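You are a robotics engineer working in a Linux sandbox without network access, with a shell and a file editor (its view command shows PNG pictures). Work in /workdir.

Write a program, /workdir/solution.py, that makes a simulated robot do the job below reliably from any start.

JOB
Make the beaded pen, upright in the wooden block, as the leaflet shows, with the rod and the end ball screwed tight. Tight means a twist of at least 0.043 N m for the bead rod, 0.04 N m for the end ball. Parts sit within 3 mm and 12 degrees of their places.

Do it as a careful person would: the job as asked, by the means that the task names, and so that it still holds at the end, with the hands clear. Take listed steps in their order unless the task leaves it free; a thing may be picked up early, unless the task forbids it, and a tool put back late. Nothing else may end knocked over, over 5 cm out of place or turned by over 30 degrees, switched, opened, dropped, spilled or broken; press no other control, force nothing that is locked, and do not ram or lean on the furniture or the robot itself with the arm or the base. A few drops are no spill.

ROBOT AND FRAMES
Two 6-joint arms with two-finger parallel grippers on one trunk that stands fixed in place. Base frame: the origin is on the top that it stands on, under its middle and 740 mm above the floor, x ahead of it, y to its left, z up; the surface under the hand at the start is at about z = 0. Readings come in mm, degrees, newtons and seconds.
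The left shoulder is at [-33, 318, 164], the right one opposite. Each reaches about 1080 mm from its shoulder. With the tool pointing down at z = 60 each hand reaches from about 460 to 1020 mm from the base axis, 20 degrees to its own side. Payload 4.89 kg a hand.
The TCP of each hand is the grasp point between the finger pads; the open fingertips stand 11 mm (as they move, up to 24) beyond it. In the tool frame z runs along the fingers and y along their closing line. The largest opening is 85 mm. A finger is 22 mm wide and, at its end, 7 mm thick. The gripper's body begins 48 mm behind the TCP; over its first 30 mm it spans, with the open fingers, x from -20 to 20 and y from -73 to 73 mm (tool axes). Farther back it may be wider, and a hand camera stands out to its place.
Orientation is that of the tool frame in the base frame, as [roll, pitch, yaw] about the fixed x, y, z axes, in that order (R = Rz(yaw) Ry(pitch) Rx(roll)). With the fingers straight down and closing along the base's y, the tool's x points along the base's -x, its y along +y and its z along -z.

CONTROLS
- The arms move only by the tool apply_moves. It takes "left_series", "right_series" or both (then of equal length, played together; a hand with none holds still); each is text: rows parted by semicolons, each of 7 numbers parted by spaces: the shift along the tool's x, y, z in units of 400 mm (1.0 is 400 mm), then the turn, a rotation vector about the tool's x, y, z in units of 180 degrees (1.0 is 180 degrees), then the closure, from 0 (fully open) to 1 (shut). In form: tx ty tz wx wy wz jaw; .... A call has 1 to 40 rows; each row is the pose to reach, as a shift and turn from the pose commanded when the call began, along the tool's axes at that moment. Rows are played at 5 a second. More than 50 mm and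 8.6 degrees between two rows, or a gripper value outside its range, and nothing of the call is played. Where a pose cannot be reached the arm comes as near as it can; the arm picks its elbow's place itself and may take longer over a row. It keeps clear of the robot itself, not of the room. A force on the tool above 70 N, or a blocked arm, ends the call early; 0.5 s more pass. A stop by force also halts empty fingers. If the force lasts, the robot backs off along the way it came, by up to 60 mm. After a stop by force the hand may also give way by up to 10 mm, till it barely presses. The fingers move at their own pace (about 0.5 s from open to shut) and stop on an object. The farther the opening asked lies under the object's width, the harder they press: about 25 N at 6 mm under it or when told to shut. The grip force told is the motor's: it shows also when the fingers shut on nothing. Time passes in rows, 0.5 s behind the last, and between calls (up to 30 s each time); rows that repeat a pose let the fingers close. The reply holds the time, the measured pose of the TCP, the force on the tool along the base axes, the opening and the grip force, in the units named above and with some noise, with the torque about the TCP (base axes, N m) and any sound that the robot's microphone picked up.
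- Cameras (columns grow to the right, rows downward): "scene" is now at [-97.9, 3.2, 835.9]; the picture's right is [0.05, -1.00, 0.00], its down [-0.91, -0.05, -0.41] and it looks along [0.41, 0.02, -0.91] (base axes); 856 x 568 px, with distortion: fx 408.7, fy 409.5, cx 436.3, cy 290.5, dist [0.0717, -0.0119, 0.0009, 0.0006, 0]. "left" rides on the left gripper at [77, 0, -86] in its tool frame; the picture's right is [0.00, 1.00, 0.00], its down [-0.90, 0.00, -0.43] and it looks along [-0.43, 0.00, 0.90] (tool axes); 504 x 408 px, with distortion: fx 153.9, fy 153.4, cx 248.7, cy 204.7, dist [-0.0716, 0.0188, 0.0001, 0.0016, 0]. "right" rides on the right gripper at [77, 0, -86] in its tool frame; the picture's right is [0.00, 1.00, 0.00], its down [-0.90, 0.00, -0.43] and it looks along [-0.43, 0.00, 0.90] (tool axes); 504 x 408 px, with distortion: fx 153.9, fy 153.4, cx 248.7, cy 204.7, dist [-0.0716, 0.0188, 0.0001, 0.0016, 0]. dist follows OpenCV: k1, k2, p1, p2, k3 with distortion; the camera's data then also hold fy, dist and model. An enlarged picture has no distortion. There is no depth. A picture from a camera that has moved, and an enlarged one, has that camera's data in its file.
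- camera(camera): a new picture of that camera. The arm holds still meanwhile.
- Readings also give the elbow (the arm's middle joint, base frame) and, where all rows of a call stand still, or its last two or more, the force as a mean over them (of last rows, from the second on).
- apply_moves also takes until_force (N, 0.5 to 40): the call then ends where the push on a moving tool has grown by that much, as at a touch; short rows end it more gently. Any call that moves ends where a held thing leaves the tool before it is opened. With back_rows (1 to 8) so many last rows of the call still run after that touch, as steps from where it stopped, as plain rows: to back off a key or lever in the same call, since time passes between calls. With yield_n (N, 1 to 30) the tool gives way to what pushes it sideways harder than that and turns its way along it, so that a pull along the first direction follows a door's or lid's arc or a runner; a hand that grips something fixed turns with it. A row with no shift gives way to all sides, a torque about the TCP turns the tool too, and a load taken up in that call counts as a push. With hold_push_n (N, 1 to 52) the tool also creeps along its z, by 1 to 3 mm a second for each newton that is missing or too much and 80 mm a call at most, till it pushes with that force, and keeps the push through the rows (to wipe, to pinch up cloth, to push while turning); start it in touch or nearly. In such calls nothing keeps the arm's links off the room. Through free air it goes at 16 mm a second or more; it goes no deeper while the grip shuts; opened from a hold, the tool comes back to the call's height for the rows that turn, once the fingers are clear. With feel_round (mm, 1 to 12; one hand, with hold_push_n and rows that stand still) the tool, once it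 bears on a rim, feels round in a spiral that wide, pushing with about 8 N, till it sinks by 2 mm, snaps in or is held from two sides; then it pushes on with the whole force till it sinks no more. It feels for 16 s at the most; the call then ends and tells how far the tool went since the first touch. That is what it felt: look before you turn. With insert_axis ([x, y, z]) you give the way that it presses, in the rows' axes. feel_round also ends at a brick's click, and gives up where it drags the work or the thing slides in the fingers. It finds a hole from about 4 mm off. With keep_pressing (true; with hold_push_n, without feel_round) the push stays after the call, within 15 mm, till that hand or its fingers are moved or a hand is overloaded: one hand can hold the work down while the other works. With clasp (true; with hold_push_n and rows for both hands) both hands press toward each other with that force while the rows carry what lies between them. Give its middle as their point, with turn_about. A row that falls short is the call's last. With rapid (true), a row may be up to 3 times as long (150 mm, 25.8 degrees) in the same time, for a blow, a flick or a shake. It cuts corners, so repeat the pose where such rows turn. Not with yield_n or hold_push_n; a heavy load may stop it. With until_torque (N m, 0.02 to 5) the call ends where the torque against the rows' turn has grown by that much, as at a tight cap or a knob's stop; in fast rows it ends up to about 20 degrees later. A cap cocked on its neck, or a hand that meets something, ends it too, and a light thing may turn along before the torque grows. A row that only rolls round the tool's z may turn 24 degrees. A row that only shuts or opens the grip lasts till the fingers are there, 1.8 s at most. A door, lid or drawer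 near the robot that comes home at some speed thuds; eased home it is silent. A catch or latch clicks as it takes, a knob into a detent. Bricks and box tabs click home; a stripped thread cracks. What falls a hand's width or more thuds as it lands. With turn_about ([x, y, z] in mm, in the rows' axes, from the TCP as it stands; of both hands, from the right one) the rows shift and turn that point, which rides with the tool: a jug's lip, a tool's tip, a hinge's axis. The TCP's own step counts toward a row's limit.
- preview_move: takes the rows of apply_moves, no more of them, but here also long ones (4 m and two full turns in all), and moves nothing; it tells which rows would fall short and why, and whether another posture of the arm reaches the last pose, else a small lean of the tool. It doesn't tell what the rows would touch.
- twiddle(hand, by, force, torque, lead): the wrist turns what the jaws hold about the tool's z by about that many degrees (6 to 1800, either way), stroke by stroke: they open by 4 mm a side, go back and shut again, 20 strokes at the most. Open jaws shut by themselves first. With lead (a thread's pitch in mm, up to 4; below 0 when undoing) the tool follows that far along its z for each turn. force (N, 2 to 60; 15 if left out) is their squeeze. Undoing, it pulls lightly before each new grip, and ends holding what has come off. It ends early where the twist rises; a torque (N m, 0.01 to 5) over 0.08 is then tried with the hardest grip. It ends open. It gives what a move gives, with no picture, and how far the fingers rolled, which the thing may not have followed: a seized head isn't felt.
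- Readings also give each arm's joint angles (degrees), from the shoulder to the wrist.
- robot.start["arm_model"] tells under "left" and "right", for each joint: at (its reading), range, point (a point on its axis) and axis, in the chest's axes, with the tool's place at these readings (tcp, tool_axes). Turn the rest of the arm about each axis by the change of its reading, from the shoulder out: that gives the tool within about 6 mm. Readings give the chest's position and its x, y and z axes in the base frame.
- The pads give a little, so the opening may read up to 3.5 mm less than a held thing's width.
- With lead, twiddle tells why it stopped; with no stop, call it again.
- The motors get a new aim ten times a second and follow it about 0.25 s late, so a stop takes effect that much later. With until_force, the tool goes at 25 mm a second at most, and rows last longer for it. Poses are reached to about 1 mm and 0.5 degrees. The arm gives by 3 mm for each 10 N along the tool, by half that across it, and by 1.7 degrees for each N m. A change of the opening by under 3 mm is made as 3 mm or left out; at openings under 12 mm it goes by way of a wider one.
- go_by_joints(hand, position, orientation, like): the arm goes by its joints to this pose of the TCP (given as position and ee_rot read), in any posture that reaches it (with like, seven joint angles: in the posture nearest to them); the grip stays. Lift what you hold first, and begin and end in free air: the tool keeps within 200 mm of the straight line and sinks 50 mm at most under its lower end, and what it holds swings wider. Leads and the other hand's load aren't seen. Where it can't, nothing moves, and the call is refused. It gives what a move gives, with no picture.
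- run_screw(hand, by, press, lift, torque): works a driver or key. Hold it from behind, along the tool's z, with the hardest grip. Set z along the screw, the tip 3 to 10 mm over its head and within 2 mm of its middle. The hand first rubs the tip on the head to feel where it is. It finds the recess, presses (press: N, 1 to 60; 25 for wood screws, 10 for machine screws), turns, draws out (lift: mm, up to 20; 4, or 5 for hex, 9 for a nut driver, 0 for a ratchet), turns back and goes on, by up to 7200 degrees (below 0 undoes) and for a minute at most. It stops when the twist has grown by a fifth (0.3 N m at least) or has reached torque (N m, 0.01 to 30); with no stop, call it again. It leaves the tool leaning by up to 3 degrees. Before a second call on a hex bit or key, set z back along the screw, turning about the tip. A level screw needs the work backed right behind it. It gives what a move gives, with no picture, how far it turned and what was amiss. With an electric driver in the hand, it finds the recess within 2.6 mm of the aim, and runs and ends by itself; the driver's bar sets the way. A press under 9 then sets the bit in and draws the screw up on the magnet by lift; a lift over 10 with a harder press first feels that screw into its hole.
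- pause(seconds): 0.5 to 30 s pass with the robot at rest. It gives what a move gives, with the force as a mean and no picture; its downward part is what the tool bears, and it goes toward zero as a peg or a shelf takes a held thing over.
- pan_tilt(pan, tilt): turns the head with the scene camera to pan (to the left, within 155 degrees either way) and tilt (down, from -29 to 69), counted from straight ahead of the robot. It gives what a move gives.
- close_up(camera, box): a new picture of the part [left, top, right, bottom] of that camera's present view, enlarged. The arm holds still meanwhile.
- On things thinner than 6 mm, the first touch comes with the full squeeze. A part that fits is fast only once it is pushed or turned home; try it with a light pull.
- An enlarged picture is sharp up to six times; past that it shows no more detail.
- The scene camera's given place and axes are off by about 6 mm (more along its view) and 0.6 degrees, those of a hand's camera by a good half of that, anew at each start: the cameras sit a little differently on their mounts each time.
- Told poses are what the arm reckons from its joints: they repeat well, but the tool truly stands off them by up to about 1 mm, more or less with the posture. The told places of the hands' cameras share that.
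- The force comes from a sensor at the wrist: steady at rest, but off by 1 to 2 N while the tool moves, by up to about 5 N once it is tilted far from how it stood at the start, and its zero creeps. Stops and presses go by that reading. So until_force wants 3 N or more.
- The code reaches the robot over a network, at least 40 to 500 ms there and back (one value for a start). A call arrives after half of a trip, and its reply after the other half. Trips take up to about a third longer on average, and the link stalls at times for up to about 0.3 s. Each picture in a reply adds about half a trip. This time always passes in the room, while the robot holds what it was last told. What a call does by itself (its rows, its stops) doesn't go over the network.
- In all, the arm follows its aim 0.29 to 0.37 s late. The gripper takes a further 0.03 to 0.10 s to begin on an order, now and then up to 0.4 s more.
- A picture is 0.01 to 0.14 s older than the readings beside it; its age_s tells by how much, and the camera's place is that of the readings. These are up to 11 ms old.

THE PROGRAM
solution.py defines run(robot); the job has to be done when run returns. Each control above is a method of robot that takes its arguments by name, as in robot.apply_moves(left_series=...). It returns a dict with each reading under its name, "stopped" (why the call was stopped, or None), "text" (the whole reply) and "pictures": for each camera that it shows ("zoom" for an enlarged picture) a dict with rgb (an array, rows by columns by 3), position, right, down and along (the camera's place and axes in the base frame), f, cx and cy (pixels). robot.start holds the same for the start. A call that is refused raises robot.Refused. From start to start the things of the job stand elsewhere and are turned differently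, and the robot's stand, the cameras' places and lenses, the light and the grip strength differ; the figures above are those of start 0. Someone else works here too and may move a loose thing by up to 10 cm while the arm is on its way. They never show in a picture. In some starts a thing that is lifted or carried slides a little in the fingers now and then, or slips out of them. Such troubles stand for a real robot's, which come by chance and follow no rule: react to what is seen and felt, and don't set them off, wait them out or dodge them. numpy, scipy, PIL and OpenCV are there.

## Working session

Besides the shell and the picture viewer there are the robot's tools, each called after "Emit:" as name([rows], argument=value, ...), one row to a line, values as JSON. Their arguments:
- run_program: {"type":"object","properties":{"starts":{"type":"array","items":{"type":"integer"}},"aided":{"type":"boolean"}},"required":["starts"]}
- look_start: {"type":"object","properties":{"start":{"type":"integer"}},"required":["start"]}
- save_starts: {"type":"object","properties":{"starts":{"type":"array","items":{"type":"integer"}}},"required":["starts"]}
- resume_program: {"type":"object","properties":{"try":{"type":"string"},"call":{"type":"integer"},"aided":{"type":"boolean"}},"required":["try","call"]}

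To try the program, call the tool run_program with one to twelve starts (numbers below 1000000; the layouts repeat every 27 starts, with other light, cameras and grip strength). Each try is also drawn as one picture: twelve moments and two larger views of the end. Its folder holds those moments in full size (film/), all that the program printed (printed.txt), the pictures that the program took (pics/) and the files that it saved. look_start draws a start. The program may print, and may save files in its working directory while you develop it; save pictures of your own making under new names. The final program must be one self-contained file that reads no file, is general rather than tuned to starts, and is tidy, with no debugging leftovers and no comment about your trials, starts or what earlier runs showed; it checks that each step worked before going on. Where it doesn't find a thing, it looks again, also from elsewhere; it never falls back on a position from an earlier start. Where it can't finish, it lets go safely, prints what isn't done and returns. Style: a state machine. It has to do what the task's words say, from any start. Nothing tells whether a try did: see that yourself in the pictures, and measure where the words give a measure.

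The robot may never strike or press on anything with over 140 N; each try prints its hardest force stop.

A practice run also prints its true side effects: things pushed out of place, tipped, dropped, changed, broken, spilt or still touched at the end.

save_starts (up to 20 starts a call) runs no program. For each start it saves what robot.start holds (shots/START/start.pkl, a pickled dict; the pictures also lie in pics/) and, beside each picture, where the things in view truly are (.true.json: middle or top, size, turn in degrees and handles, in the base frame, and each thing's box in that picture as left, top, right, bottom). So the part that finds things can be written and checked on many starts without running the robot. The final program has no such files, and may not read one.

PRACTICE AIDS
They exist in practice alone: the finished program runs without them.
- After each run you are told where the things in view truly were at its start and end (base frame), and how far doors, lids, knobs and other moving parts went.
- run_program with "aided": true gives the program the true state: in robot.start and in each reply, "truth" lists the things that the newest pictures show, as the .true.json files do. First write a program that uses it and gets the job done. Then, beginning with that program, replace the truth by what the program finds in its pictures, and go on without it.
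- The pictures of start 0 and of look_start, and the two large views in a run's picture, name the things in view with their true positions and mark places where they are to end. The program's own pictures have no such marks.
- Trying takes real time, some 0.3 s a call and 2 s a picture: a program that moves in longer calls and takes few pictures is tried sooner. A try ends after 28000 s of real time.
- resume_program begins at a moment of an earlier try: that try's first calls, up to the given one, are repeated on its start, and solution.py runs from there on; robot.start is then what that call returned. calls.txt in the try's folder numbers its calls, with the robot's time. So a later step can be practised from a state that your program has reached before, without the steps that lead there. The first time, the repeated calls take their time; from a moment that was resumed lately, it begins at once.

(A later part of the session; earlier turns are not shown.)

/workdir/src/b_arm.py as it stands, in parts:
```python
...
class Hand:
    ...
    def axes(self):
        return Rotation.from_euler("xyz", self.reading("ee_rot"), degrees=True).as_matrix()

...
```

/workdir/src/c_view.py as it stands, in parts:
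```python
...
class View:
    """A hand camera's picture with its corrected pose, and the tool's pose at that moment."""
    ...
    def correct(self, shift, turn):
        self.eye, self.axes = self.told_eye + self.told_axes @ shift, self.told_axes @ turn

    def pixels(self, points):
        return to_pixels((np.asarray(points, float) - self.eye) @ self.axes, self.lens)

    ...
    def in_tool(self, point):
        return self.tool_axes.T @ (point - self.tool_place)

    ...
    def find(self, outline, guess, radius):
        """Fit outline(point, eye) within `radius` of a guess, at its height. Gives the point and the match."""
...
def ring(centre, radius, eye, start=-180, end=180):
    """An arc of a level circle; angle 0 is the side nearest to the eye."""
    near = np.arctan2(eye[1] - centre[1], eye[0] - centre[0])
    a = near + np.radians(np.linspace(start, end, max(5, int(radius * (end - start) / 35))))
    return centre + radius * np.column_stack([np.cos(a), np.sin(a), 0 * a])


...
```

Emit:
run_program(starts=[2,16,19], aided=true)

```text
start 2: the program crashed; ended at 103 s after 58 calls; force stops 0; side effects: none; picture: runs/016_start2/film.png
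truly, at the start (base frame, mm): wooden pen block middle [171.0, -177.0, 23.0], turned -95.0 degrees; short pen barrel middle [284.0, 81.0, 54.0], turned -65.0 degrees; brass ink cartridge middle [314.0, 18.0, 57.0], turned -65.0 degrees; pink bead middle [229.0, -292.0, 31.0], turned -85.0 degrees; gold spacer middle [294.0, -390.0, 28.0], turned -85.0 degrees; white bead middle [179.0, -349.0, 32.0], turned -85.0 degrees; big teal bead middle [234.0, -344.0, 34.0], turned -85.0 degrees; yellow bead middle [284.0, -287.0, 32.0], turned -85.0 degrees; gold spacer middle [175.0, -297.0, 28.0], turned -85.0 degrees; pink bead middle [239.0, -395.0, 31.0], turned -85.0 degrees; bead rod middle [207.0, 45.0, 66.0], turned -65.0 degrees; end ball middle [236.0, -19.0, 32.0], turned -65.0 degrees; beaded pen leaflet middle [510.0, -111.0, 133.0], turned -87.0 degrees; pen parts board middle [262.0, 32.0, 24.0], turned -65.0 degrees; purple t-shirt middle [51.0, -840.0, 28.0], its own corners (two of the hem, then the upper outer ends) [[33.0, -903.0, 2.0], [120.0, -874.0, 2.0], [147.0, -844.0, 1.0], [-31.0, -884.0, 1.0]], the middle of its top edge [72.0, -740.0, 2.0], 20% lying open; mica tub middle [565.0, -770.0, 35.0], turned -74.0 degrees
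truly, at the end (base frame, mm): wooden pen block middle [171.0, -177.0, 23.0], turned -95.0 degrees; short pen barrel middle [284.0, 81.0, 54.0], turned -65.0 degrees; pink bead middle [229.0, -292.0, 31.0], turned -85.0 degrees; gold spacer middle [294.0, -390.0, 28.0], turned -85.0 degrees; white bead middle [179.0, -349.0, 32.0], turned -85.0 degrees; big teal bead middle [234.0, -344.0, 34.0], turned -85.0 degrees; yellow bead middle [284.0, -287.0, 32.0], turned -85.0 degrees; gold spacer middle [175.0, -297.0, 28.0], turned -85.0 degrees; pink bead middle [239.0, -395.0, 31.0], turned -85.0 degrees; bead rod middle [207.0, 45.0, 66.0], turned -65.0 degrees; red bead middle [184.0, -401.0, 32.0], turned -85.0 degrees; black bead middle [289.0, -338.0, 31.0], turned -85.0 degrees; bead board middle [234.0, -344.0, 16.0], turned -85.0 degrees
park right [55.7, -33.5, 0.0, 75.1, 41.7, 90.0, -14.2]
white bead [ 179. -349.   32.] yaw 60 lean -10 room 32
pink bead1 [ 239. -395.   31.] yaw 110 lean -10 room 31
Traceback (most recent call last):
  File "solution.py", line 380, in run
    try: collect(robot)
         ~~~~~~~^^^^^^^
  File "solution.py", line 436, in collect
    if h is L: park(L)
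               ~~~~^^^
  File "solution.py", line 395, in park
    s=SIDE[h.name]; h.go(at_height(h.aim,max(h.aim[2],400))); h.go([200,s*170,520],180-s*45); h.go([20,s*240,570],180-s*70)
                    ~~~~^^^^^^^^^^^^^^^^^^^^^^^^^^^^^^^^^^^^
  File "solution.py", line 200, in go
    raise Trouble(f"the {self.name} hand did not arrive ({self.readings['stopped'] or 'it fell short'})")
<run_path>.Trouble: the left hand did not arrive (it fell short)

start 16: the program ran to its end; ended at 163 s after 111 calls; force stops 0; side effects: none; picture: runs/016_start16/film.png
truly, at the start (base frame, mm): wooden pen block middle [128.0, -57.0, 23.0], turned -110.0 degrees; short pen barrel middle [229.0, 191.0, 54.0], turned -108.0 degrees; brass ink cartridge middle [209.0, 125.0, 57.0], turned -108.0 degrees; pink bead middle [209.0, -200.0, 31.0], turned -101.0 degrees; gold spacer middle [243.0, -312.0, 28.0], turned -101.0 degrees; white bead middle [145.0, -240.0, 32.0], turned -101.0 degrees; big teal bead middle [199.0, -251.0, 34.0], turned -101.0 degrees; yellow bead middle [263.0, -210.0, 32.0], turned -101.0 degrees; gold spacer middle [155.0, -189.0, 28.0], turned -101.0 degrees; pink bead middle [189.0, -302.0, 31.0], turned -101.0 degrees; bead rod middle [148.0, 217.0, 66.0], turned -108.0 degrees; end ball middle [127.0, 151.0, 32.0], turned -108.0 degrees; beaded pen leaflet middle [441.0, 1.0, 133.0], turned -83.0 degrees; mica tub middle [515.0, -670.0, 35.0], turned -74.0 degrees; black bead middle [253.0, -261.0, 31.0], turned -101.0 degrees; pen parts board middle [181.0, 170.0, 24.0], turned -108.0 degrees
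truly, at the end (base frame, mm): wooden pen block middle [128.0, -57.0, 23.0], turned -110.0 degrees; short pen barrel middle [229.0, 191.0, 54.0], turned -108.0 degrees; brass ink cartridge middle [209.0, 125.0, 57.0], turned -108.0 degrees; pink bead middle [209.0, -200.0, 31.0], turned -101.0 degrees; gold spacer middle [243.0, -312.0, 28.0], turned -101.0 degrees; white bead middle [145.0, -240.0, 32.0], turned -101.0 degrees; big teal bead middle [199.0, -251.0, 34.0], turned -101.0 degrees; yellow bead middle [263.0, -210.0, 32.0], turned -101.0 degrees; gold spacer middle [155.0, -189.0, 28.0], turned -101.0 degrees; pink bead middle [189.0, -302.0, 31.0], turned -101.0 degrees; bead rod middle [148.0, 217.0, 66.0], turned -108.0 degrees; end ball middle [127.0, 151.0, 32.0], turned -108.0 degrees; pen parts board middle [181.0, 170.0, 24.0], turned -108.0 degrees; beaded pen leaflet middle [441.0, 1.0, 133.0], turned -83.0 degrees
park right [55.8, -33.4, 0.0, 74.9, 41.4, 89.9, -14.3]
park left [55.5, -33.5, 0.0, 75.1, 41.6, 90.1, -14.4]
MOVED mica tub [515.0, -670.0, 35.0] [525.0, 500.0, 35.0] 135.2
done 162.6

start 19: the program crashed; ended at 104 s after 64 calls; force stops 0; side effects: none; picture: runs/016_start19/film.png
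truly, at the start (base frame, mm): wooden pen block middle [297.0, -113.0, 23.0], turned -83.0 degrees; short pen barrel middle [373.0, 133.0, 54.0], turned -102.0 degrees; brass ink cartridge middle [360.0, 65.0, 57.0], turned -102.0 degrees; pink bead middle [392.0, -231.0, 31.0], turned -103.0 degrees; gold spacer middle [423.0, -344.0, 28.0], turned -103.0 degrees; white bead middle [327.0, -269.0, 32.0], turned -103.0 degrees; big teal bead middle [380.0, -281.0, 34.0], turned -103.0 degrees; yellow bead middle [445.0, -243.0, 32.0], turned -103.0 degrees; gold spacer middle [338.0, -219.0, 28.0], turned -103.0 degrees; pink bead middle [369.0, -332.0, 31.0], turned -103.0 degrees; bead rod middle [290.0, 150.0, 66.0], turned -102.0 degrees; end ball middle [276.0, 82.0, 32.0], turned -102.0 degrees; beaded pen leaflet middle [600.0, -52.0, 133.0], turned -89.0 degrees; mica tub middle [665.0, -720.0, 35.0], turned -74.0 degrees; pen parts board middle [327.0, 107.0, 24.0], turned -102.0 degrees; purple t-shirt middle [151.0, -790.0, 28.0], its own corners (two of the hem, then the upper outer ends) [[133.0, -853.0, 2.0], [220.0, -824.0, 2.0], [247.0, -794.0, 1.0], [69.0, -834.0, 1.0]], the middle of its top edge [172.0, -690.0, 2.0], 20% lying open
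truly, at the end (base frame, mm): wooden pen block middle [297.0, -113.0, 23.0], turned -83.0 degrees; short pen barrel middle [373.0, 133.0, 54.0], turned -102.0 degrees; pink bead middle [392.0, -231.0, 31.0], turned -103.0 degrees; gold spacer middle [423.0, -344.0, 28.0], turned -103.0 degrees; white bead middle [327.0, -269.0, 32.0], turned -103.0 degrees; big teal bead middle [380.0, -281.0, 34.0], turned -103.0 degrees; yellow bead middle [445.0, -243.0, 32.0], turned -103.0 degrees; gold spacer middle [338.0, -219.0, 28.0], turned -103.0 degrees; pink bead middle [369.0, -332.0, 31.0], turned -103.0 degrees; bead rod middle [290.0, 150.0, 66.0], turned -102.0 degrees; red bead middle [315.0, -320.0, 32.0], turned -103.0 degrees; black bead middle [434.0, -293.0, 31.0], turned -103.0 degrees; bead board middle [380.0, -281.0, 16.0], turned -103.0 degrees; beaded pen leaflet middle [600.0, -52.0, 133.0], turned -89.0 degrees
park right [56.0, -33.5, 0.0, 75.1, 41.7, 90.1, -13.9]
Traceback (most recent call last):
  File "solution.py", line 380, in run
    try: collect(robot)
         ~~~~~~~^^^^^^^
  File "solution.py", line 436, in collect
    if h is L: park(L)
               ~~~~^^^
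  File "solution.py", line 395, in park
    s=SIDE[h.name]; h.go(at_height(h.aim,max(h.aim[2],400))); h.go([200,s*170,520],180-s*45); h.go([20,s*240,570],180-s*70)
                    ~~~~^^^^^^^^^^^^^^^^^^^^^^^^^^^^^^^^^^^^
  File "solution.py", line 200, in go
    raise Trouble(f"the {self.name} hand did not arrive ({self.readings['stopped'] or 'it fell short'})")
<run_path>.Trouble: the left hand did not arrive (it fell short)
```

```bash
cd /workdir && cat > dev/lv.py <<'EOF'
# load recorded views
import sys,pickle,types,numpy as np,cv2,glob
_src=''.join(open(f).read() for f in sorted(glob.glob('/workdir/src/*.py')))
exec(compile(_src,'src','exec'),globals())
def mk(r,corr=True):
    pic=dict(r['pic']); pic['rgb']=cv2.imdecode(pic['rgb'],1)
    h=types.SimpleNamespace(place=r['place'],axes=r['axes'],camera_shift=r['shift'] if corr else np.zeros(3),camera_turn=r['turn'] if corr else np.eye(3),name=r['hand'],opening=r['w'])
    v=View(pic,h); v.r=r; v.tag=r['tag']; v.hand=r['hand']; return v
def load(run): return [mk(r) for r in pickle.load(open(f'/workdir/runs/{run}/views.pkl','rb'))]
def img(v): return np.ascontiguousarray(v.rgb.astype(np.uint8)[...,::-1])
def draw(im,v,curves,col=(0,255,0),r=1):
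    for c in curves:
        for p in v.pixels(c): cv2.circle(im,(int(round(p[0]*16)),int(round(p[1]*16))),r*8,col,-1,cv2.LINE_AA,4)
def mont(ims,cols,out,size=(420,340),labels=None):
    o=[]
    for k,i in enumerate(ims):
        i=cv2.resize(i,size,interpolation=cv2.INTER_AREA if i.shape[1]>size[0] else cv2.INTER_CUBIC)
        if labels: cv2.putText(i,str(labels[k]),(4,14),0,.45,(0,255,255),1)
        o.append(i)
    while len(o)%cols:o.append(np.zeros_like(o[0]))
    cv2.imwrite(out,np.vstack([np.hstack(o[i:i+cols]) for i in range(0,len(o),cols)]))
np.set_printoptions(precision=2,suppress=True,linewidth=160)
EOF
cat > /tmp/a.py <<'EOF'
exec(open('/workdir/dev/lv.py').read())
V=load('016_start16')
for i,v in enumerate(V): print(i,v.hand,v.tag if isinstance(v.tag,str) else v.tag[0],v.rgb.shape,round(v.lens['f']),end=' | ')
print(V[1].lens.keys())
mont([img(v) for v in V[:9]]+[img(v) for v in V if v.tag=='survey' or v.tag[0]=='partsboard'][1:],4,'/workdir/tmp/a.png',(400,324))
mont([img(v) for v in V if v.tag[0] not in('hole','s','beadboard','partsboard')],5,'/workdir/tmp/b.png',(336,272))
EOF
python3 /tmp/a.py
```

```text
0 left survey (408, 504, 3) 154 | 1 left hole (408, 504, 3) 909 | 2 left hole (408, 504, 3) 911 | 3 left hole (408, 504, 3) 910 | 4 left hole (408, 504, 3) 904 | 5 left hole (408, 504, 3) 903 | 6 left hole (408, 504, 3) 910 | 7 left hole (408, 504, 3) 902 | 8 left beadboard (408, 504, 3) 316 | 9 left pink bead0 (408, 504, 3) 911 | 10 left pink bead0 (408, 504, 3) 911 | 11 left gold spacer0 (408, 504, 3) 911 | 12 left gold spacer0 (408, 504, 3) 911 | 13 left white bead (408, 504, 3) 911 | 14 left white bead (408, 504, 3) 911 | 15 left big teal bead (408, 504, 3) 911 | 16 left big teal bead (408, 504, 3) 911 | 17 left yellow bead (408, 504, 3) 910 | 18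 left yellow bead (408, 504, 3) 911 | 19 left gold spacer1 (408, 504, 3) 911 | 20 left pink bead1 (408, 504, 3) 911 | 21 right survey (408, 504, 3) 154 | 22 right hole (408, 504, 3) 909 | 23 right hole (408, 504, 3) 911 | 24 right hole (408, 504, 3) 910 | 25 right hole (408, 504, 3) 904 | 26 right hole (408, 504, 3) 903 | 27 right hole (408, 504, 3) 910 | 28 right hole (408, 504, 3) 902 | 29 right partsboard (408, 504, 3) 288 | 30 right short pen barrel (408, 504, 3) 911 | 31 right short pen barrel (408, 504, 3) 909 | 32 right brass ink cartridge (408, 504, 3) 910 | 33 right brass ink cartridge (408, 504, 3) 911 | 34 right bead rod (408, 504, 3) 911 | 35 right bead rod (408, 504, 3) 911 | 36 right end ball (408, 504, 3) 909 | 37 right end ball (408, 504, 3) 911 | dict_keys(['position', 'right', 'down', 'along', 'f', 'cx', 'cy', 'age_s', 'rgb'])
```

View /workdir/tmp/a.png

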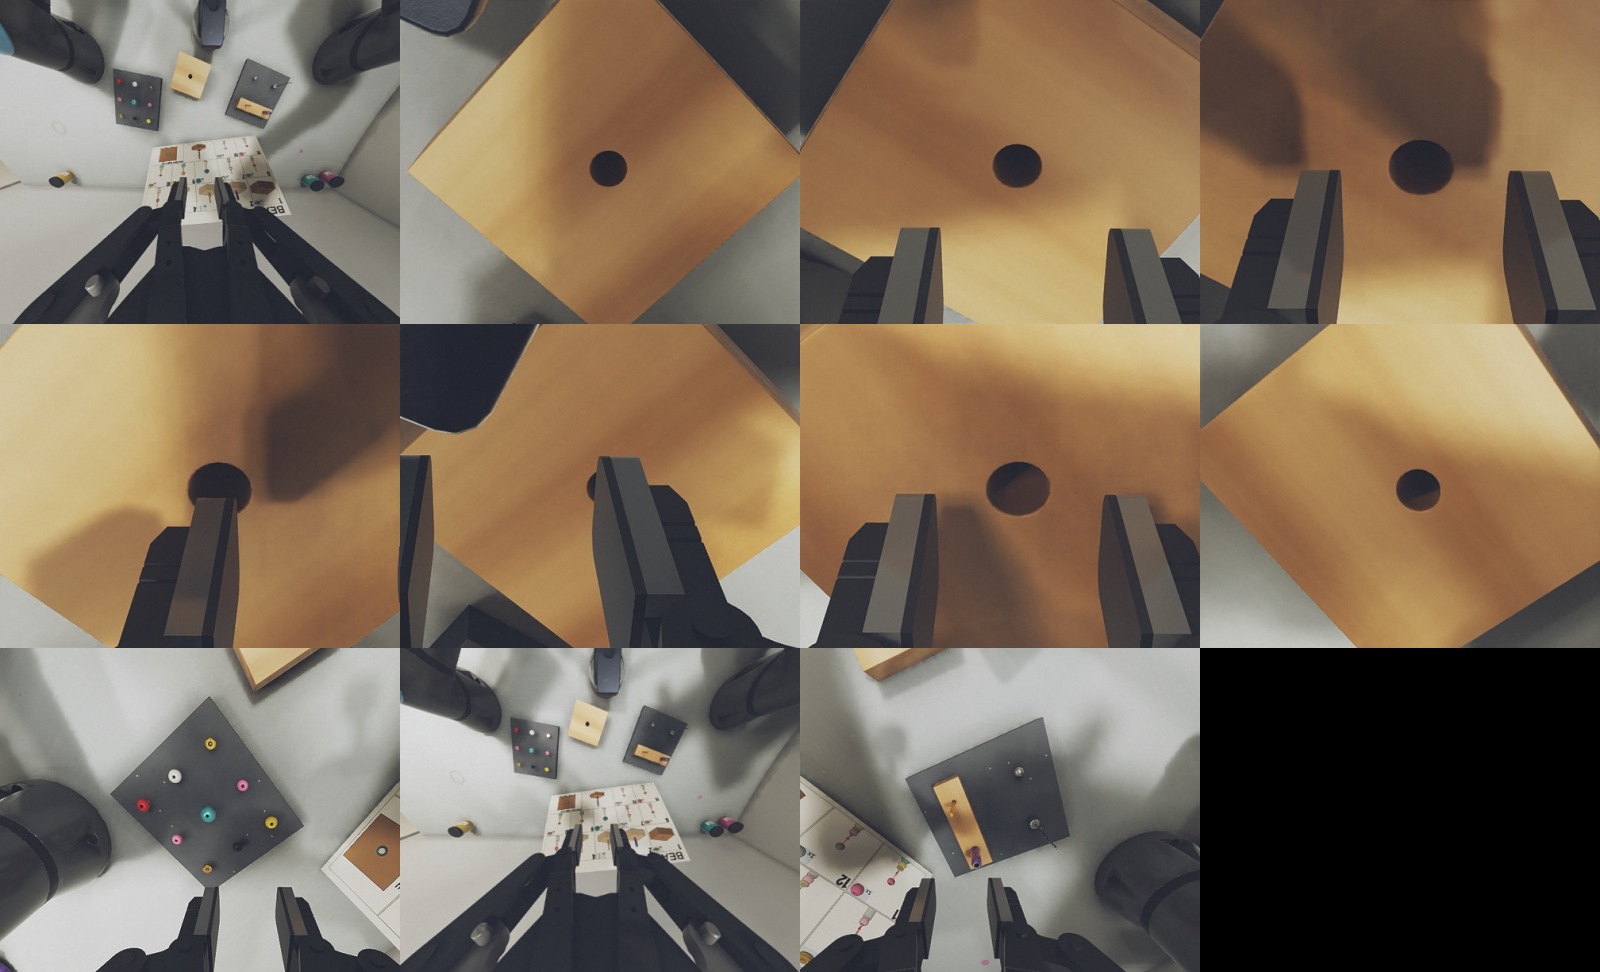

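View /workdir/tmp/b.png

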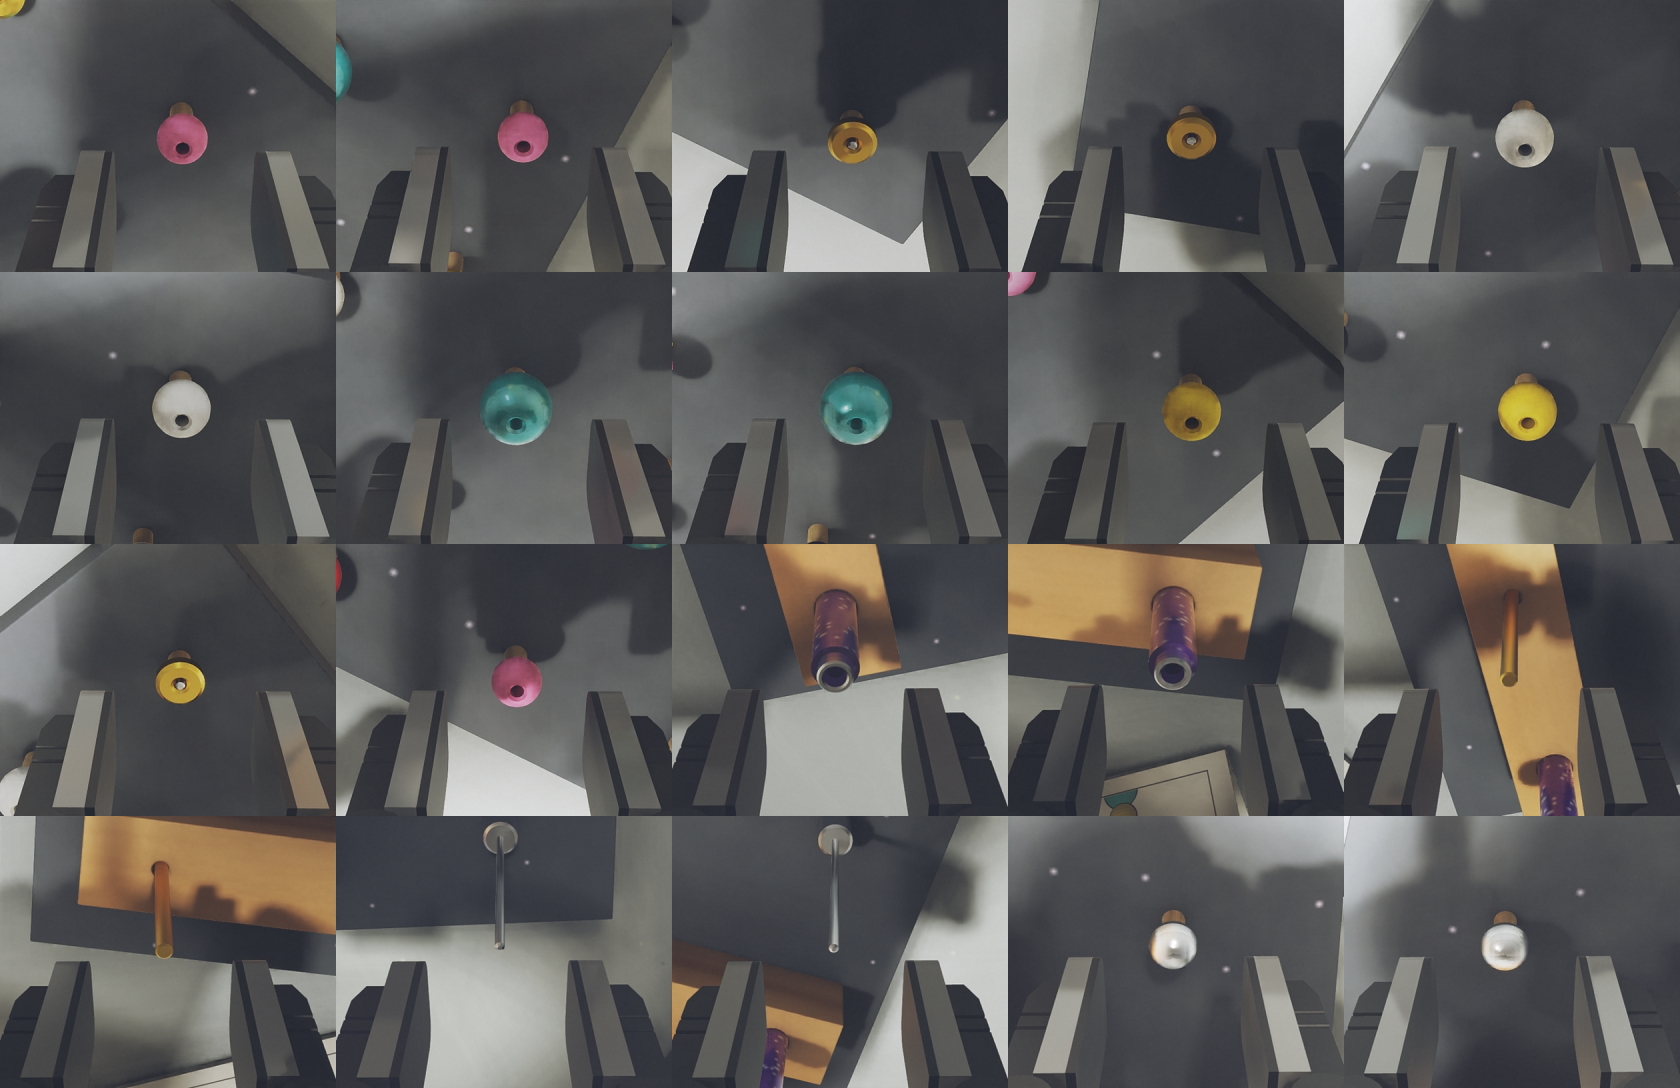

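```bash
cd /workdir && python3 - <<'EOF'
s=open('src/c_view.py').read()
s=s.replace("""        self.eye, self.axes = self.told_eye + self.told_axes @ shift, self.told_axes @ turn
""","""        \"\"\"Apply the error of the camera's mounting, given in the tool's axes.\"\"\"
        self.eye = self.told_eye + self.tool_axes @ shift
        self.axes = self.tool_axes @ turn @ self.tool_axes.T @ self.told_axes
""")
open('src/c_view.py','w').write(s)
EOF
cat > /tmp/a.py <<'EOF'
exec(open('/workdir/dev/lv.py').read())
for run in ('016_start16','016_start2','016_start19'):
  V=load(run)
  for hand in('left','right'):
    vs=[v for v in V if v.tag[0]=='hole' and v.hand==hand]
    if not vs: continue
    obs=[]
    for k,v in enumerate(vs):
        B=v.tag[1]
        best=max((v.find(lambda p,e:[ring(p,r,e)],B,7)+(r,) for r in (6.1,6.3,6.5,6.7,6.9)),key=lambda t:t[1])
        if run=='016_start16' and hand=='left': print(k,best[0]-B,round(best[1],2),best[2],'eye in tool',v.in_tool(v.told_eye),'along',v.tool_axes.T@v.told_axes[:,2],v.lens['cx'],v.lens['cy'])
        if k!=4: obs.append((v,v.pixels(best[0])))
    def res(x,pr=True):
        r=[]
        for v,px in obs:
            v.correct(x[:3],Rotation.from_rotvec(np.radians(x[3:6])).as_matrix())
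            P=np.array([x[6],x[7],46.]); r+=list((v.pixels(P)-px)*np.linalg.norm(P-v.eye)/v.lens['f']/0.15)
        return np.r_[r,x[:3]/3,x[3:6]/.35]
    f=least_squares(res,np.r_[np.zeros(6),B[:2]])
    print(run,hand,f.x[:6],f.x[6:]-B[:2],'res',f.fun[:-6]*.15,'sd',np.sqrt(np.diag(np.linalg.inv(f.jac.T@f.jac))))
EOF
python3 /tmp/a.py
```

```text
0 [3.81 0.37 0.  ] 0.87 6.5 eye in tool [ 77.03   0.43 -85.53] along [-0.43 -0.    0.9 ] 250.6 329.0
1 [-0.42 -4.18  0.  ] 0.86 6.5 eye in tool [ 76.76  -0.36 -85.6 ] along [-0.43  0.    0.9 ] 256.5 178.2
2 [-0.27 -4.23  0.  ] 0.8 6.5 eye in tool [ 76.98   0.14 -85.6 ] along [-0.43  0.    0.9 ] 256.8 105.8
3 [3.57 0.99 0.  ] 0.65 6.5 eye in tool [ 77.37   0.23 -85.34] along [-0.43 -0.    0.9 ] 377.0 111.8
4 [ 4.27  4.75 -0.  ] 0.31 6.9 eye in tool [ 76.92   0.03 -85.53] along [-0.43 -0.    0.9 ] 118.1 57.8
5 [-1.92  3.47  0.  ] 0.82 6.3 eye in tool [ 76.85   0.27 -85.4 ] along [-0.43 -0.    0.9 ] 250.6 105.8
6 [-1.96  3.88 -0.  ] 0.86 6.3 eye in tool [ 76.67   0.28 -85.07] along [-0.43 -0.    0.9 ] 388.8 316.9
016_start16 left [ 1.22 -3.99 -1.14  0.08  0.08 -0.17] [-0.44 -0.18] res [-0.01 -0.01  0.06 -0.01 -0.07 -0.06 -0.05  0.09  0.05 -0.02  0.01  0.02] sd [0.79 0.42 0.64 0.08 0.15 0.24 0.08 0.08]
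016_start16 right [ 0.01  0.93 -0.05 -0.22 -0.02  0.16] [-0.15 -1.06] res [ 0.02  0.11  0.05 -0.06 -0.2   0.06  0.09  0.05  0.08 -0.03 -0.05 -0.12] sd [0.78 0.42 0.64 0.08 0.15 0.24 0.08 0.07]
016_start2 left [-0.8  -2.01 -1.77  0.28  0.23 -0.09] [ 0.27 -0.24] res [-0.02 -0.08  0.04  0.11 -0.02 -0.05  0.06  0.   -0.04 -0.   -0.02  0.02] sd [0.79 0.42 0.66 0.08 0.15 0.24 0.07 0.08]
016_start19 left [ 4.31  2.07 -1.05 -0.15 -0.02  0.01] [0.89 0.27] res [ 0.08  0.01 -0.05  0.13 -0.07 -0.12  0.04  0.1   0.07 -0.06 -0.07 -0.07] sd [0.84 0.44 0.63 0.08 0.16 0.24 0.07 0.08]
```

```bash
cd /workdir && cat > /tmp/a.py <<'EOF'
exec(open('/workdir/dev/lv.py').read())
for s in range(0,20,3):
    d=pickle.load(open(f'/workdir/shots/{s}/start.pkl','rb'))
    for h in('left','right'):
        p=d['pictures'][h]; R=Rotation.from_euler('xyz',d[h+'_ee_rot'],degrees=True).as_matrix()
        print(s,h,R.T@(np.array(p['position'])-d[h+'_position']),np.round(R.T@p['along'],3).tolist(),round(p['f'],1),p['position'],p['rgb'].shape)
# shapes
V=load('016_start16')
cal={'left':[1.22,-3.99,-1.14,0.08,0.08,-0.17],'right':[0.01,0.93,-0.05,-0.22,-0.02,0.16]}
ims=[]
for v in V:
    x=np.array(cal[v.hand]); v.correct(x[:3],Rotation.from_rotvec(np.radians(x[3:])).as_matrix())
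for i in (9,11,13,15,17,19,30,32,34,35,36,37):
    v=V[i]; p=v.tag[1]; c=v.pixels(p).astype(int)
    im=np.pad(img(v),((200,200),(200,200),(0,0)))
    ims.append(im[c[1]+200-90:c[1]+200+70,c[0]+120:c[0]+280])
mont(ims,4,'/workdir/tmp/a.png',(400,400))
EOF
python3 /tmp/a.py
```

```text
0 left [ 76.9    0.33 -85.1 ] [-0.43, 0.001, 0.903] 153.9 [307.9 -57.3 380. ] (408, 504, 3)
0 right [ 76.6  -0.5 -86.5] [-0.429, 0.002, 0.903] 153.9 [ 370.6 -533.4  363.9] (408, 504, 3)
3 left [ 76.8   0.1 -85.7] [-0.431, 0.001, 0.902] 153.9 [470.8 122.7 437.8] (408, 504, 3)
3 right [ 76.6  -0.6 -86.3] [-0.432, 0.001, 0.902] 153.9 [ 485.4 -360.8  387.6] (408, 504, 3)
6 left [ 76.9  -0.2 -85.6] [-0.43, 0.001, 0.903] 153.9 [391.1 -81.4 401.9] (408, 504, 3)
6 right [ 76.5  -0.1 -86.2] [-0.43, 0.002, 0.903] 153.9 [ 360.2 -485.2  348.6] (408, 504, 3)
9 left [ 76.6   -0.07 -85.5 ] [-0.431, 0.0, 0.903] 153.9 [311.9 -11.3 446.8] (408, 504, 3)
9 right [ 77.25  -0.05 -86.53] [-0.43, 0.001, 0.903] 153.9 [ 351.2 -589.7  400. ] (408, 504, 3)
12 left [ 76.7    0.23 -85.6 ] [-0.43, -0.001, 0.903] 153.9 [396.5 -38.4 347. ] (408, 504, 3)
12 right [ 77.2    0.47 -86.43] [-0.43, -0.001, 0.903] 153.9 [ 352.4 -470.   407.8] (408, 504, 3)
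15 left [ 76.6    0.25 -85.7 ] [-0.431, -0.002, 0.902] 153.9 [395.4 -48.5 342.4] (408, 504, 3)
15 right [ 77.2    0.13 -86.3 ] [-0.431, -0.003, 0.902] 153.9 [ 397.3 -492.8  405.2] (408, 504, 3)
18 left [ 77.    0.2 -85.6] [-0.429, -0.0, 0.903] 153.9 [484.1  -8.  416.7] (408, 504, 3)
18 right [ 76.6  -0.6 -86.6] [-0.429, 0.0, 0.903] 153.9 [ 342.5 -478.9  346.3] (408, 504, 3)
```

View /workdir/tmp/a.png

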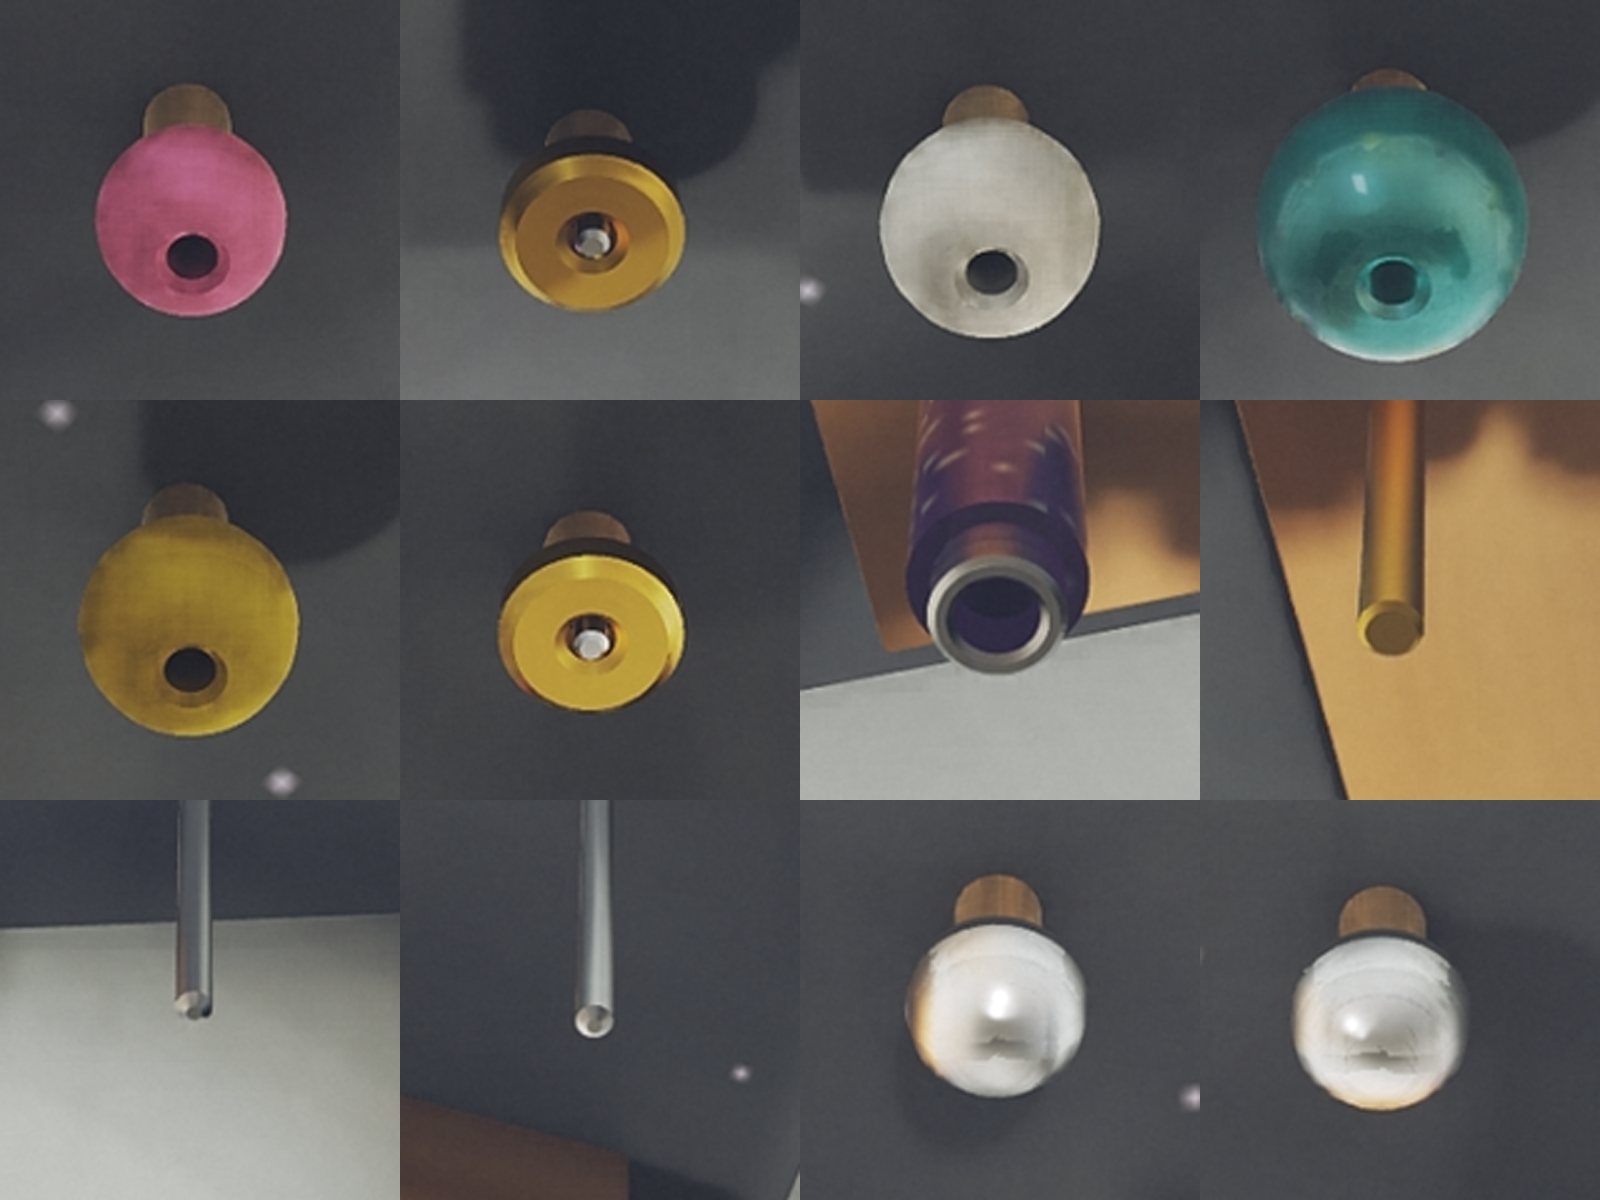

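```bash
cd /workdir && cat dev/e8.py; cut -c1-220 runs/012_start0/printed.txt | head -60; cut -c1-200 runs/011_start0/printed.txt | tail -40
```

```text
def run(robot):
    b=resumed(robot); L='left'; Rh='right'
    n='bead rod'; pen=np.array([232,-25.6,0])
    def st(tag,r):
        T=np.array(r['right_torque']);F=np.array(r['right_contact_force']); ta=T[2]+np.cross((np.array(r['right_position'])-pen)/1e3,F)[2]
        b.cam(L); print(tag,'Tz %.3f'%ta,F,r['right_ee_rot'][2],[(t['yaw'],t['tilt'],t['foot_top_z'][0]) for t in b.truth if t['name'] in(n,'short pen barrel')],(r['stopped'] or '')[:70],[ (k,r[k]) for k in r if 'sound' in k or 'hear' in k])
    b.move(Rh,pen+[0,0,163],down(160),w=25); b.move(Rh,pen+[0,0,210],down(130))
    R=side(-50,65); P=pen+[0,0,92]-18*R[:,2]
    b.move(Rh,P+[0,0,100],R); print(b.last['right_joint angles']); b.move(Rh,P,step=5,until_force=4); b.zoom(Rh,pen+[0,0,92]); b.zoom(L,pen+[0,0,82],half=60)
    r=b.move(Rh,w=0,hold=2); b.zoom(Rh,pen+[0,0,92]); b.zoom(L,pen+[0,0,82],half=60); b.cam('scene'); st('shut',r)
    for i in range(18):
        r=orbit(b,Rh,pen,-5,3); st('turn %d'%(5*i+5),r)
move [232.  -25.6 163. ] (1.6s) right t 272.2 [231.8, -26.1, 163.1] [-179.8, -0.1, 160.2] F [-0.1, 0.2, 0.1] T [-0.04, 0.01, 0.01] w 24.7 0.0 stop None []
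move [232.  -25.6 210. ] (1.0s) right t 274.0 [231.3, -25.7, 210.4] [180.0, -0.1, 130.2] F [0.0, 0.1, 0.2] T [-0.02, 0.0, 0.01] w 24.7 0.0 stop None []
move [236.9 -31.4 208.3] (1.1s) right t 275.8 [236.4, -31.2, 208.3] [-179.9, -24.9, 129.7] F [-1.1, -0.5, 0.2] T [0.04, -0.15, -0.06] w 24.7 0.0 stop None []
[32.2, -12.8, 0.0, 124.4, 108.0, 65.4, 81.7]
move [236.9 -31.4 108.3] (2.7s) right t 280.8 [236.6, -31.1, 108.5] [-179.9, -24.9, 129.7] F [-0.8, -0.5, 0.7] T [0.02, -0.13, -0.05] w 24.7 0.0 stop None []
move None (1.1s) right t 283.6 [236.6, -31.2, 108.7] [-179.9, -24.9, 129.7] F [-0.9, -0.7, 0.8] T [0.03, -0.14, -0.06] w 12.5 24.9 stop None []
shut Tz -0.068 [-0.9 -0.7  0.8] 129.7 [(90.0, 0, 10.0), (114.0, 0, 76.0)]  []
turn 5 Tz -0.031 [-1.  -1.1  0.5] 124.9 [(89.0, 0, 10.0), (109.0, 0, 76.0)]  []
turn 10 Tz -0.001 [-0.9 -1.3  0. ] 120.0 [(89.0, 0, 10.0), (105.0, 0, 76.0)]  []
turn 15 Tz 0.009 [-1.1 -1.3 -0.1] 115.2 [(89.0, 0, 10.0), (100.0, 0, 76.0)]  []
turn 20 Tz 0.027 [-0.2 -0.6  0.4] 110.3 [(89.0, 0, 10.0), (95.0, 0, 76.0)]  []
turn 25 Tz 0.014 [-0.6 -1.1  0.2] 105.3 [(89.0, 0, 10.0), (90.0, 0, 76.0)]  []
turn 30 Tz 0.031 [ 1.6 -0.5 -0.3] 100.3 [(89.0, 0, 10.0), (90.0, 0, 76.0)]  []
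turn 35 Tz -0.009 [ 0.1 -0.4 -0.1] 95.2 [(89.0, 0, 10.0), (90.0, 0, 76.0)]  []
turn 40 Tz 0.043 [ 0.3 -0.4 -0.1] 90.1 [(89.0, 0, 10.0), (90.0, 0, 76.0)]  []
turn 45 Tz 0.114 [ 2.8 -1.4 -0.9] 85.1 [(89.0, 0, 10.0), (89.0, 0, 76.0)]  []
turn 50 Tz 0.125 [ 0.4 -0.9 -0.8] 80.6 [(89.0, 0, 10.0), (89.0, 0, 76.0)]  []
turn 55 Tz 0.097 [ 0.6 -1.1 -0.4] 75.0 [(89.0, 0, 10.0), (89.0, 0, 76.0)]  []
turn 60 Tz 0.078 [ 0.7 -1.  -0.7] 70.3 [(89.0, 0, 10.0), (89.0, 0, 76.0)]  []
turn 65 Tz 0.084 [ 1.  -1.9 -0.7] 64.9 [(89.0, 0, 10.0), (89.0, 0, 76.0)]  []
turn 70 Tz 0.057 [ 0.2 -1.2 -0.4] 60.4 [(89.0, 0, 10.0), (89.0, 0, 76.0)]  []
turn 75 Tz 0.156 [ 1.  -1.8 -0.7] 55.2 [(89.0, 0, 10.0), (89.0, 0, 76.0)]  []
turn 80 Tz 0.156 [ 0.3  1.2 -0.7] 52.2 [(89.0, 0, 10.0), (89.0, 0, 76.0)]  []
turn 85 Tz 0.120 [-2.2  5.  -0.7] 51.9 [(89.0, 0, 10.0), (89.0, 0, 76.0)]  []
turn 90 Tz 0.118 [-5.2  5.4 -0.6] 51.6 [(89.0, 1, 10.0), (89.0, 1, 76.0)]  []
move [232.  -25.6 163. ] (2.3s) right t 273.2 [231.9, -25.3, 163.0] [-179.9, 0.0, -160.1] F [-0.2, -0.2, 0.2] T [0.02, 0.0, 0.03] w 16.1 0.0 stop None []
move [232.  -25.6 163. ] (2.0s) right t 276.8 [232.0, -25.2, 162.9] [179.9, 0.0, -60.0] F [-0.1, -0.5, 0.4] T [0.06, -0.03, 0.01] w 16.1 0.0 stop None []
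open R [0.01, 0.01, 0.01, 0.02, 0.02, 0.01] [ 0.0417 -0.025   0.0133] 0.0 -60.0 [(90.0, 0), (114.0, 0)]
move None (1.1s) right t 295.7 [231.2, -25.2, 162.8] [-180.0, 0.0, -60.0] F [1.2, -0.2, 0.2] T [0.05, -0.02, 0.0] w 2.4 18.5 stop None []
shut R [0.0, 0.0, 0.01, 0.0, 0.0, 0.0] [ 0.0433 -0.005   0.0017] 18.7 -60.0 [(90.0, 0), (115.0, 0)]
turn 295 R [0.03, 0.03, 0.04, 0.03, 0.04, 0.03] [ 0.02   -0.0283  0.0333] 19.0 -65.1 [(90.0, 0), (115.0, 0)]
turn 285 R [0.05, 0.04, 0.05, 0.05, 0.05, 0.05] [ 0.0133 -0.02    0.0483] 18.2 -75.0 [(90.0, 0), (114.0, 0)]
turn 260 R [0.01, 0.01, 0.01, 0.01, 0.01, 0.01] [-0.015  -0.0133  0.01  ] 18.6 -99.9 [(90.0, 0), (114.0, 0)]
turn 230 R [0.03, 0.02, 0.03, 0.02, 0.02, 0.02] [-0.0533 -0.0233  0.0233] 19.4 -130.1 [(90.0, 0), (114.0, 0)]
open R [0.02, 0.03, 0.02, 0.02, 0.02, 0.02] [-0.035  -0.0467  0.0217] 0.1 -130.1 [(90.0, 0), (114.0, 0)]
shut R [0.02, 0.02, 0.01, 0.02, 0.02, 0.02] [-0.04   -0.0367  0.0183] 19.5 -130.1 [(90.0, 0), (114.0, 0)]
back 233 R [0.02, 0.02, 0.02, 0.02, 0.02, 0.02] [-0.0883 -0.09    0.02  ] 19.6 -127.1 [(90.0, 0), (114.0, 0)]
back 236 R [0.03, 0.03, 0.03, 0.03, 0.03, 0.03] [-0.0517 -0.07    0.03  ] 18.9 -124.1 [(90.0, 0), (114.0, 0)]
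back 240 R [0.04, 0.04, 0.04, 0.04, 0.04, 0.03] [-0.035  -0.0417  0.0383] 18.7 -120.2 [(90.0, 0), (114.0, 0)]
back 245 R [0.03, 0.03, 0.03, 0.03, 0.03, 0.03] [-0.05   -0.0517  0.03  ] 18.9 -114.9 [(90.0, 0), (114.0, 0)]
back 250 R [0.01, 0.0, 0.01, 0.01, 0.01, 0.02] [-0.0517 -0.0483  0.01  ] 19.2 -110.2 [(90.0, 0), (114.0, 0)]
back 260 R [0.0, 0.0, 0.01, 0.0, 0.0, 0.0] [-0.0167 -0.0583  0.0017] 18.5 -100.1 [(90.0, 0), (115.0, 0)]
back 280 R [0.01, 0.0, 0.01, 0.01, 0.01, 0.01] [-0.065  -0.075   0.0083] 18.8 -79.9 [(90.0, 0), (114.0, 0)]
turn 260 R [0.0, 0.0, 0.0, 0.0, 0.01, 0.0] [-0.0517 -0.0767  0.0017] 18.5 -99.9 [(90.0, 0), (115.0, 0)]
turn 250 R [0.01, 0.01, 0.01, 0.01, 0.01, 0.01] [-0.0417 -0.02    0.01  ] 18.8 -110.1 [(90.0, 0), (115.0, 0)]
turn 245 R [0.01, 0.01, 0.01, 0.02, 0.02, 0.02] [-0.0317 -0.03    0.015 ] 18.9 -114.8 [(90.0, 0), (115.0, 0)]
turn 240 R [0.03, 0.02, 0.03, 0.02, 0.02, 0.02] [-0.0283 -0.0533  0.0233] 18.5 -120.1 [(90.0, 0), (114.0, 0)]
turn 235 R [0.02, 0.01, 0.01, 0.01, 0.01, 0.01] [ 0.02   -0.06    0.0117] 19.1 -125.0 [(90.0, 0), (114.0, 0)]
turn 230 R [0.0, 0.0, 0.0, 0.0, 0.0, 0.0] [-0.0283 -0.0517  0.    ] 18.6 -130.1 [(90.0, 0), (114.0, 0)]
turn 220 R [0.01, 0.01, 0.01, 0.01, 0.01, 0.02] [-0.01   -0.0367  0.0117] 18.7 -140.1 [(90.0, 0), (115.0, 0)]
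turn 200 R [0.02, 0.02, 0.02, 0.01, 0.01, 0.01] [-0.0033 -0.0167  0.015 ] 19.5 -159.9 [(90.0, 0), (115.0, 0)]
```

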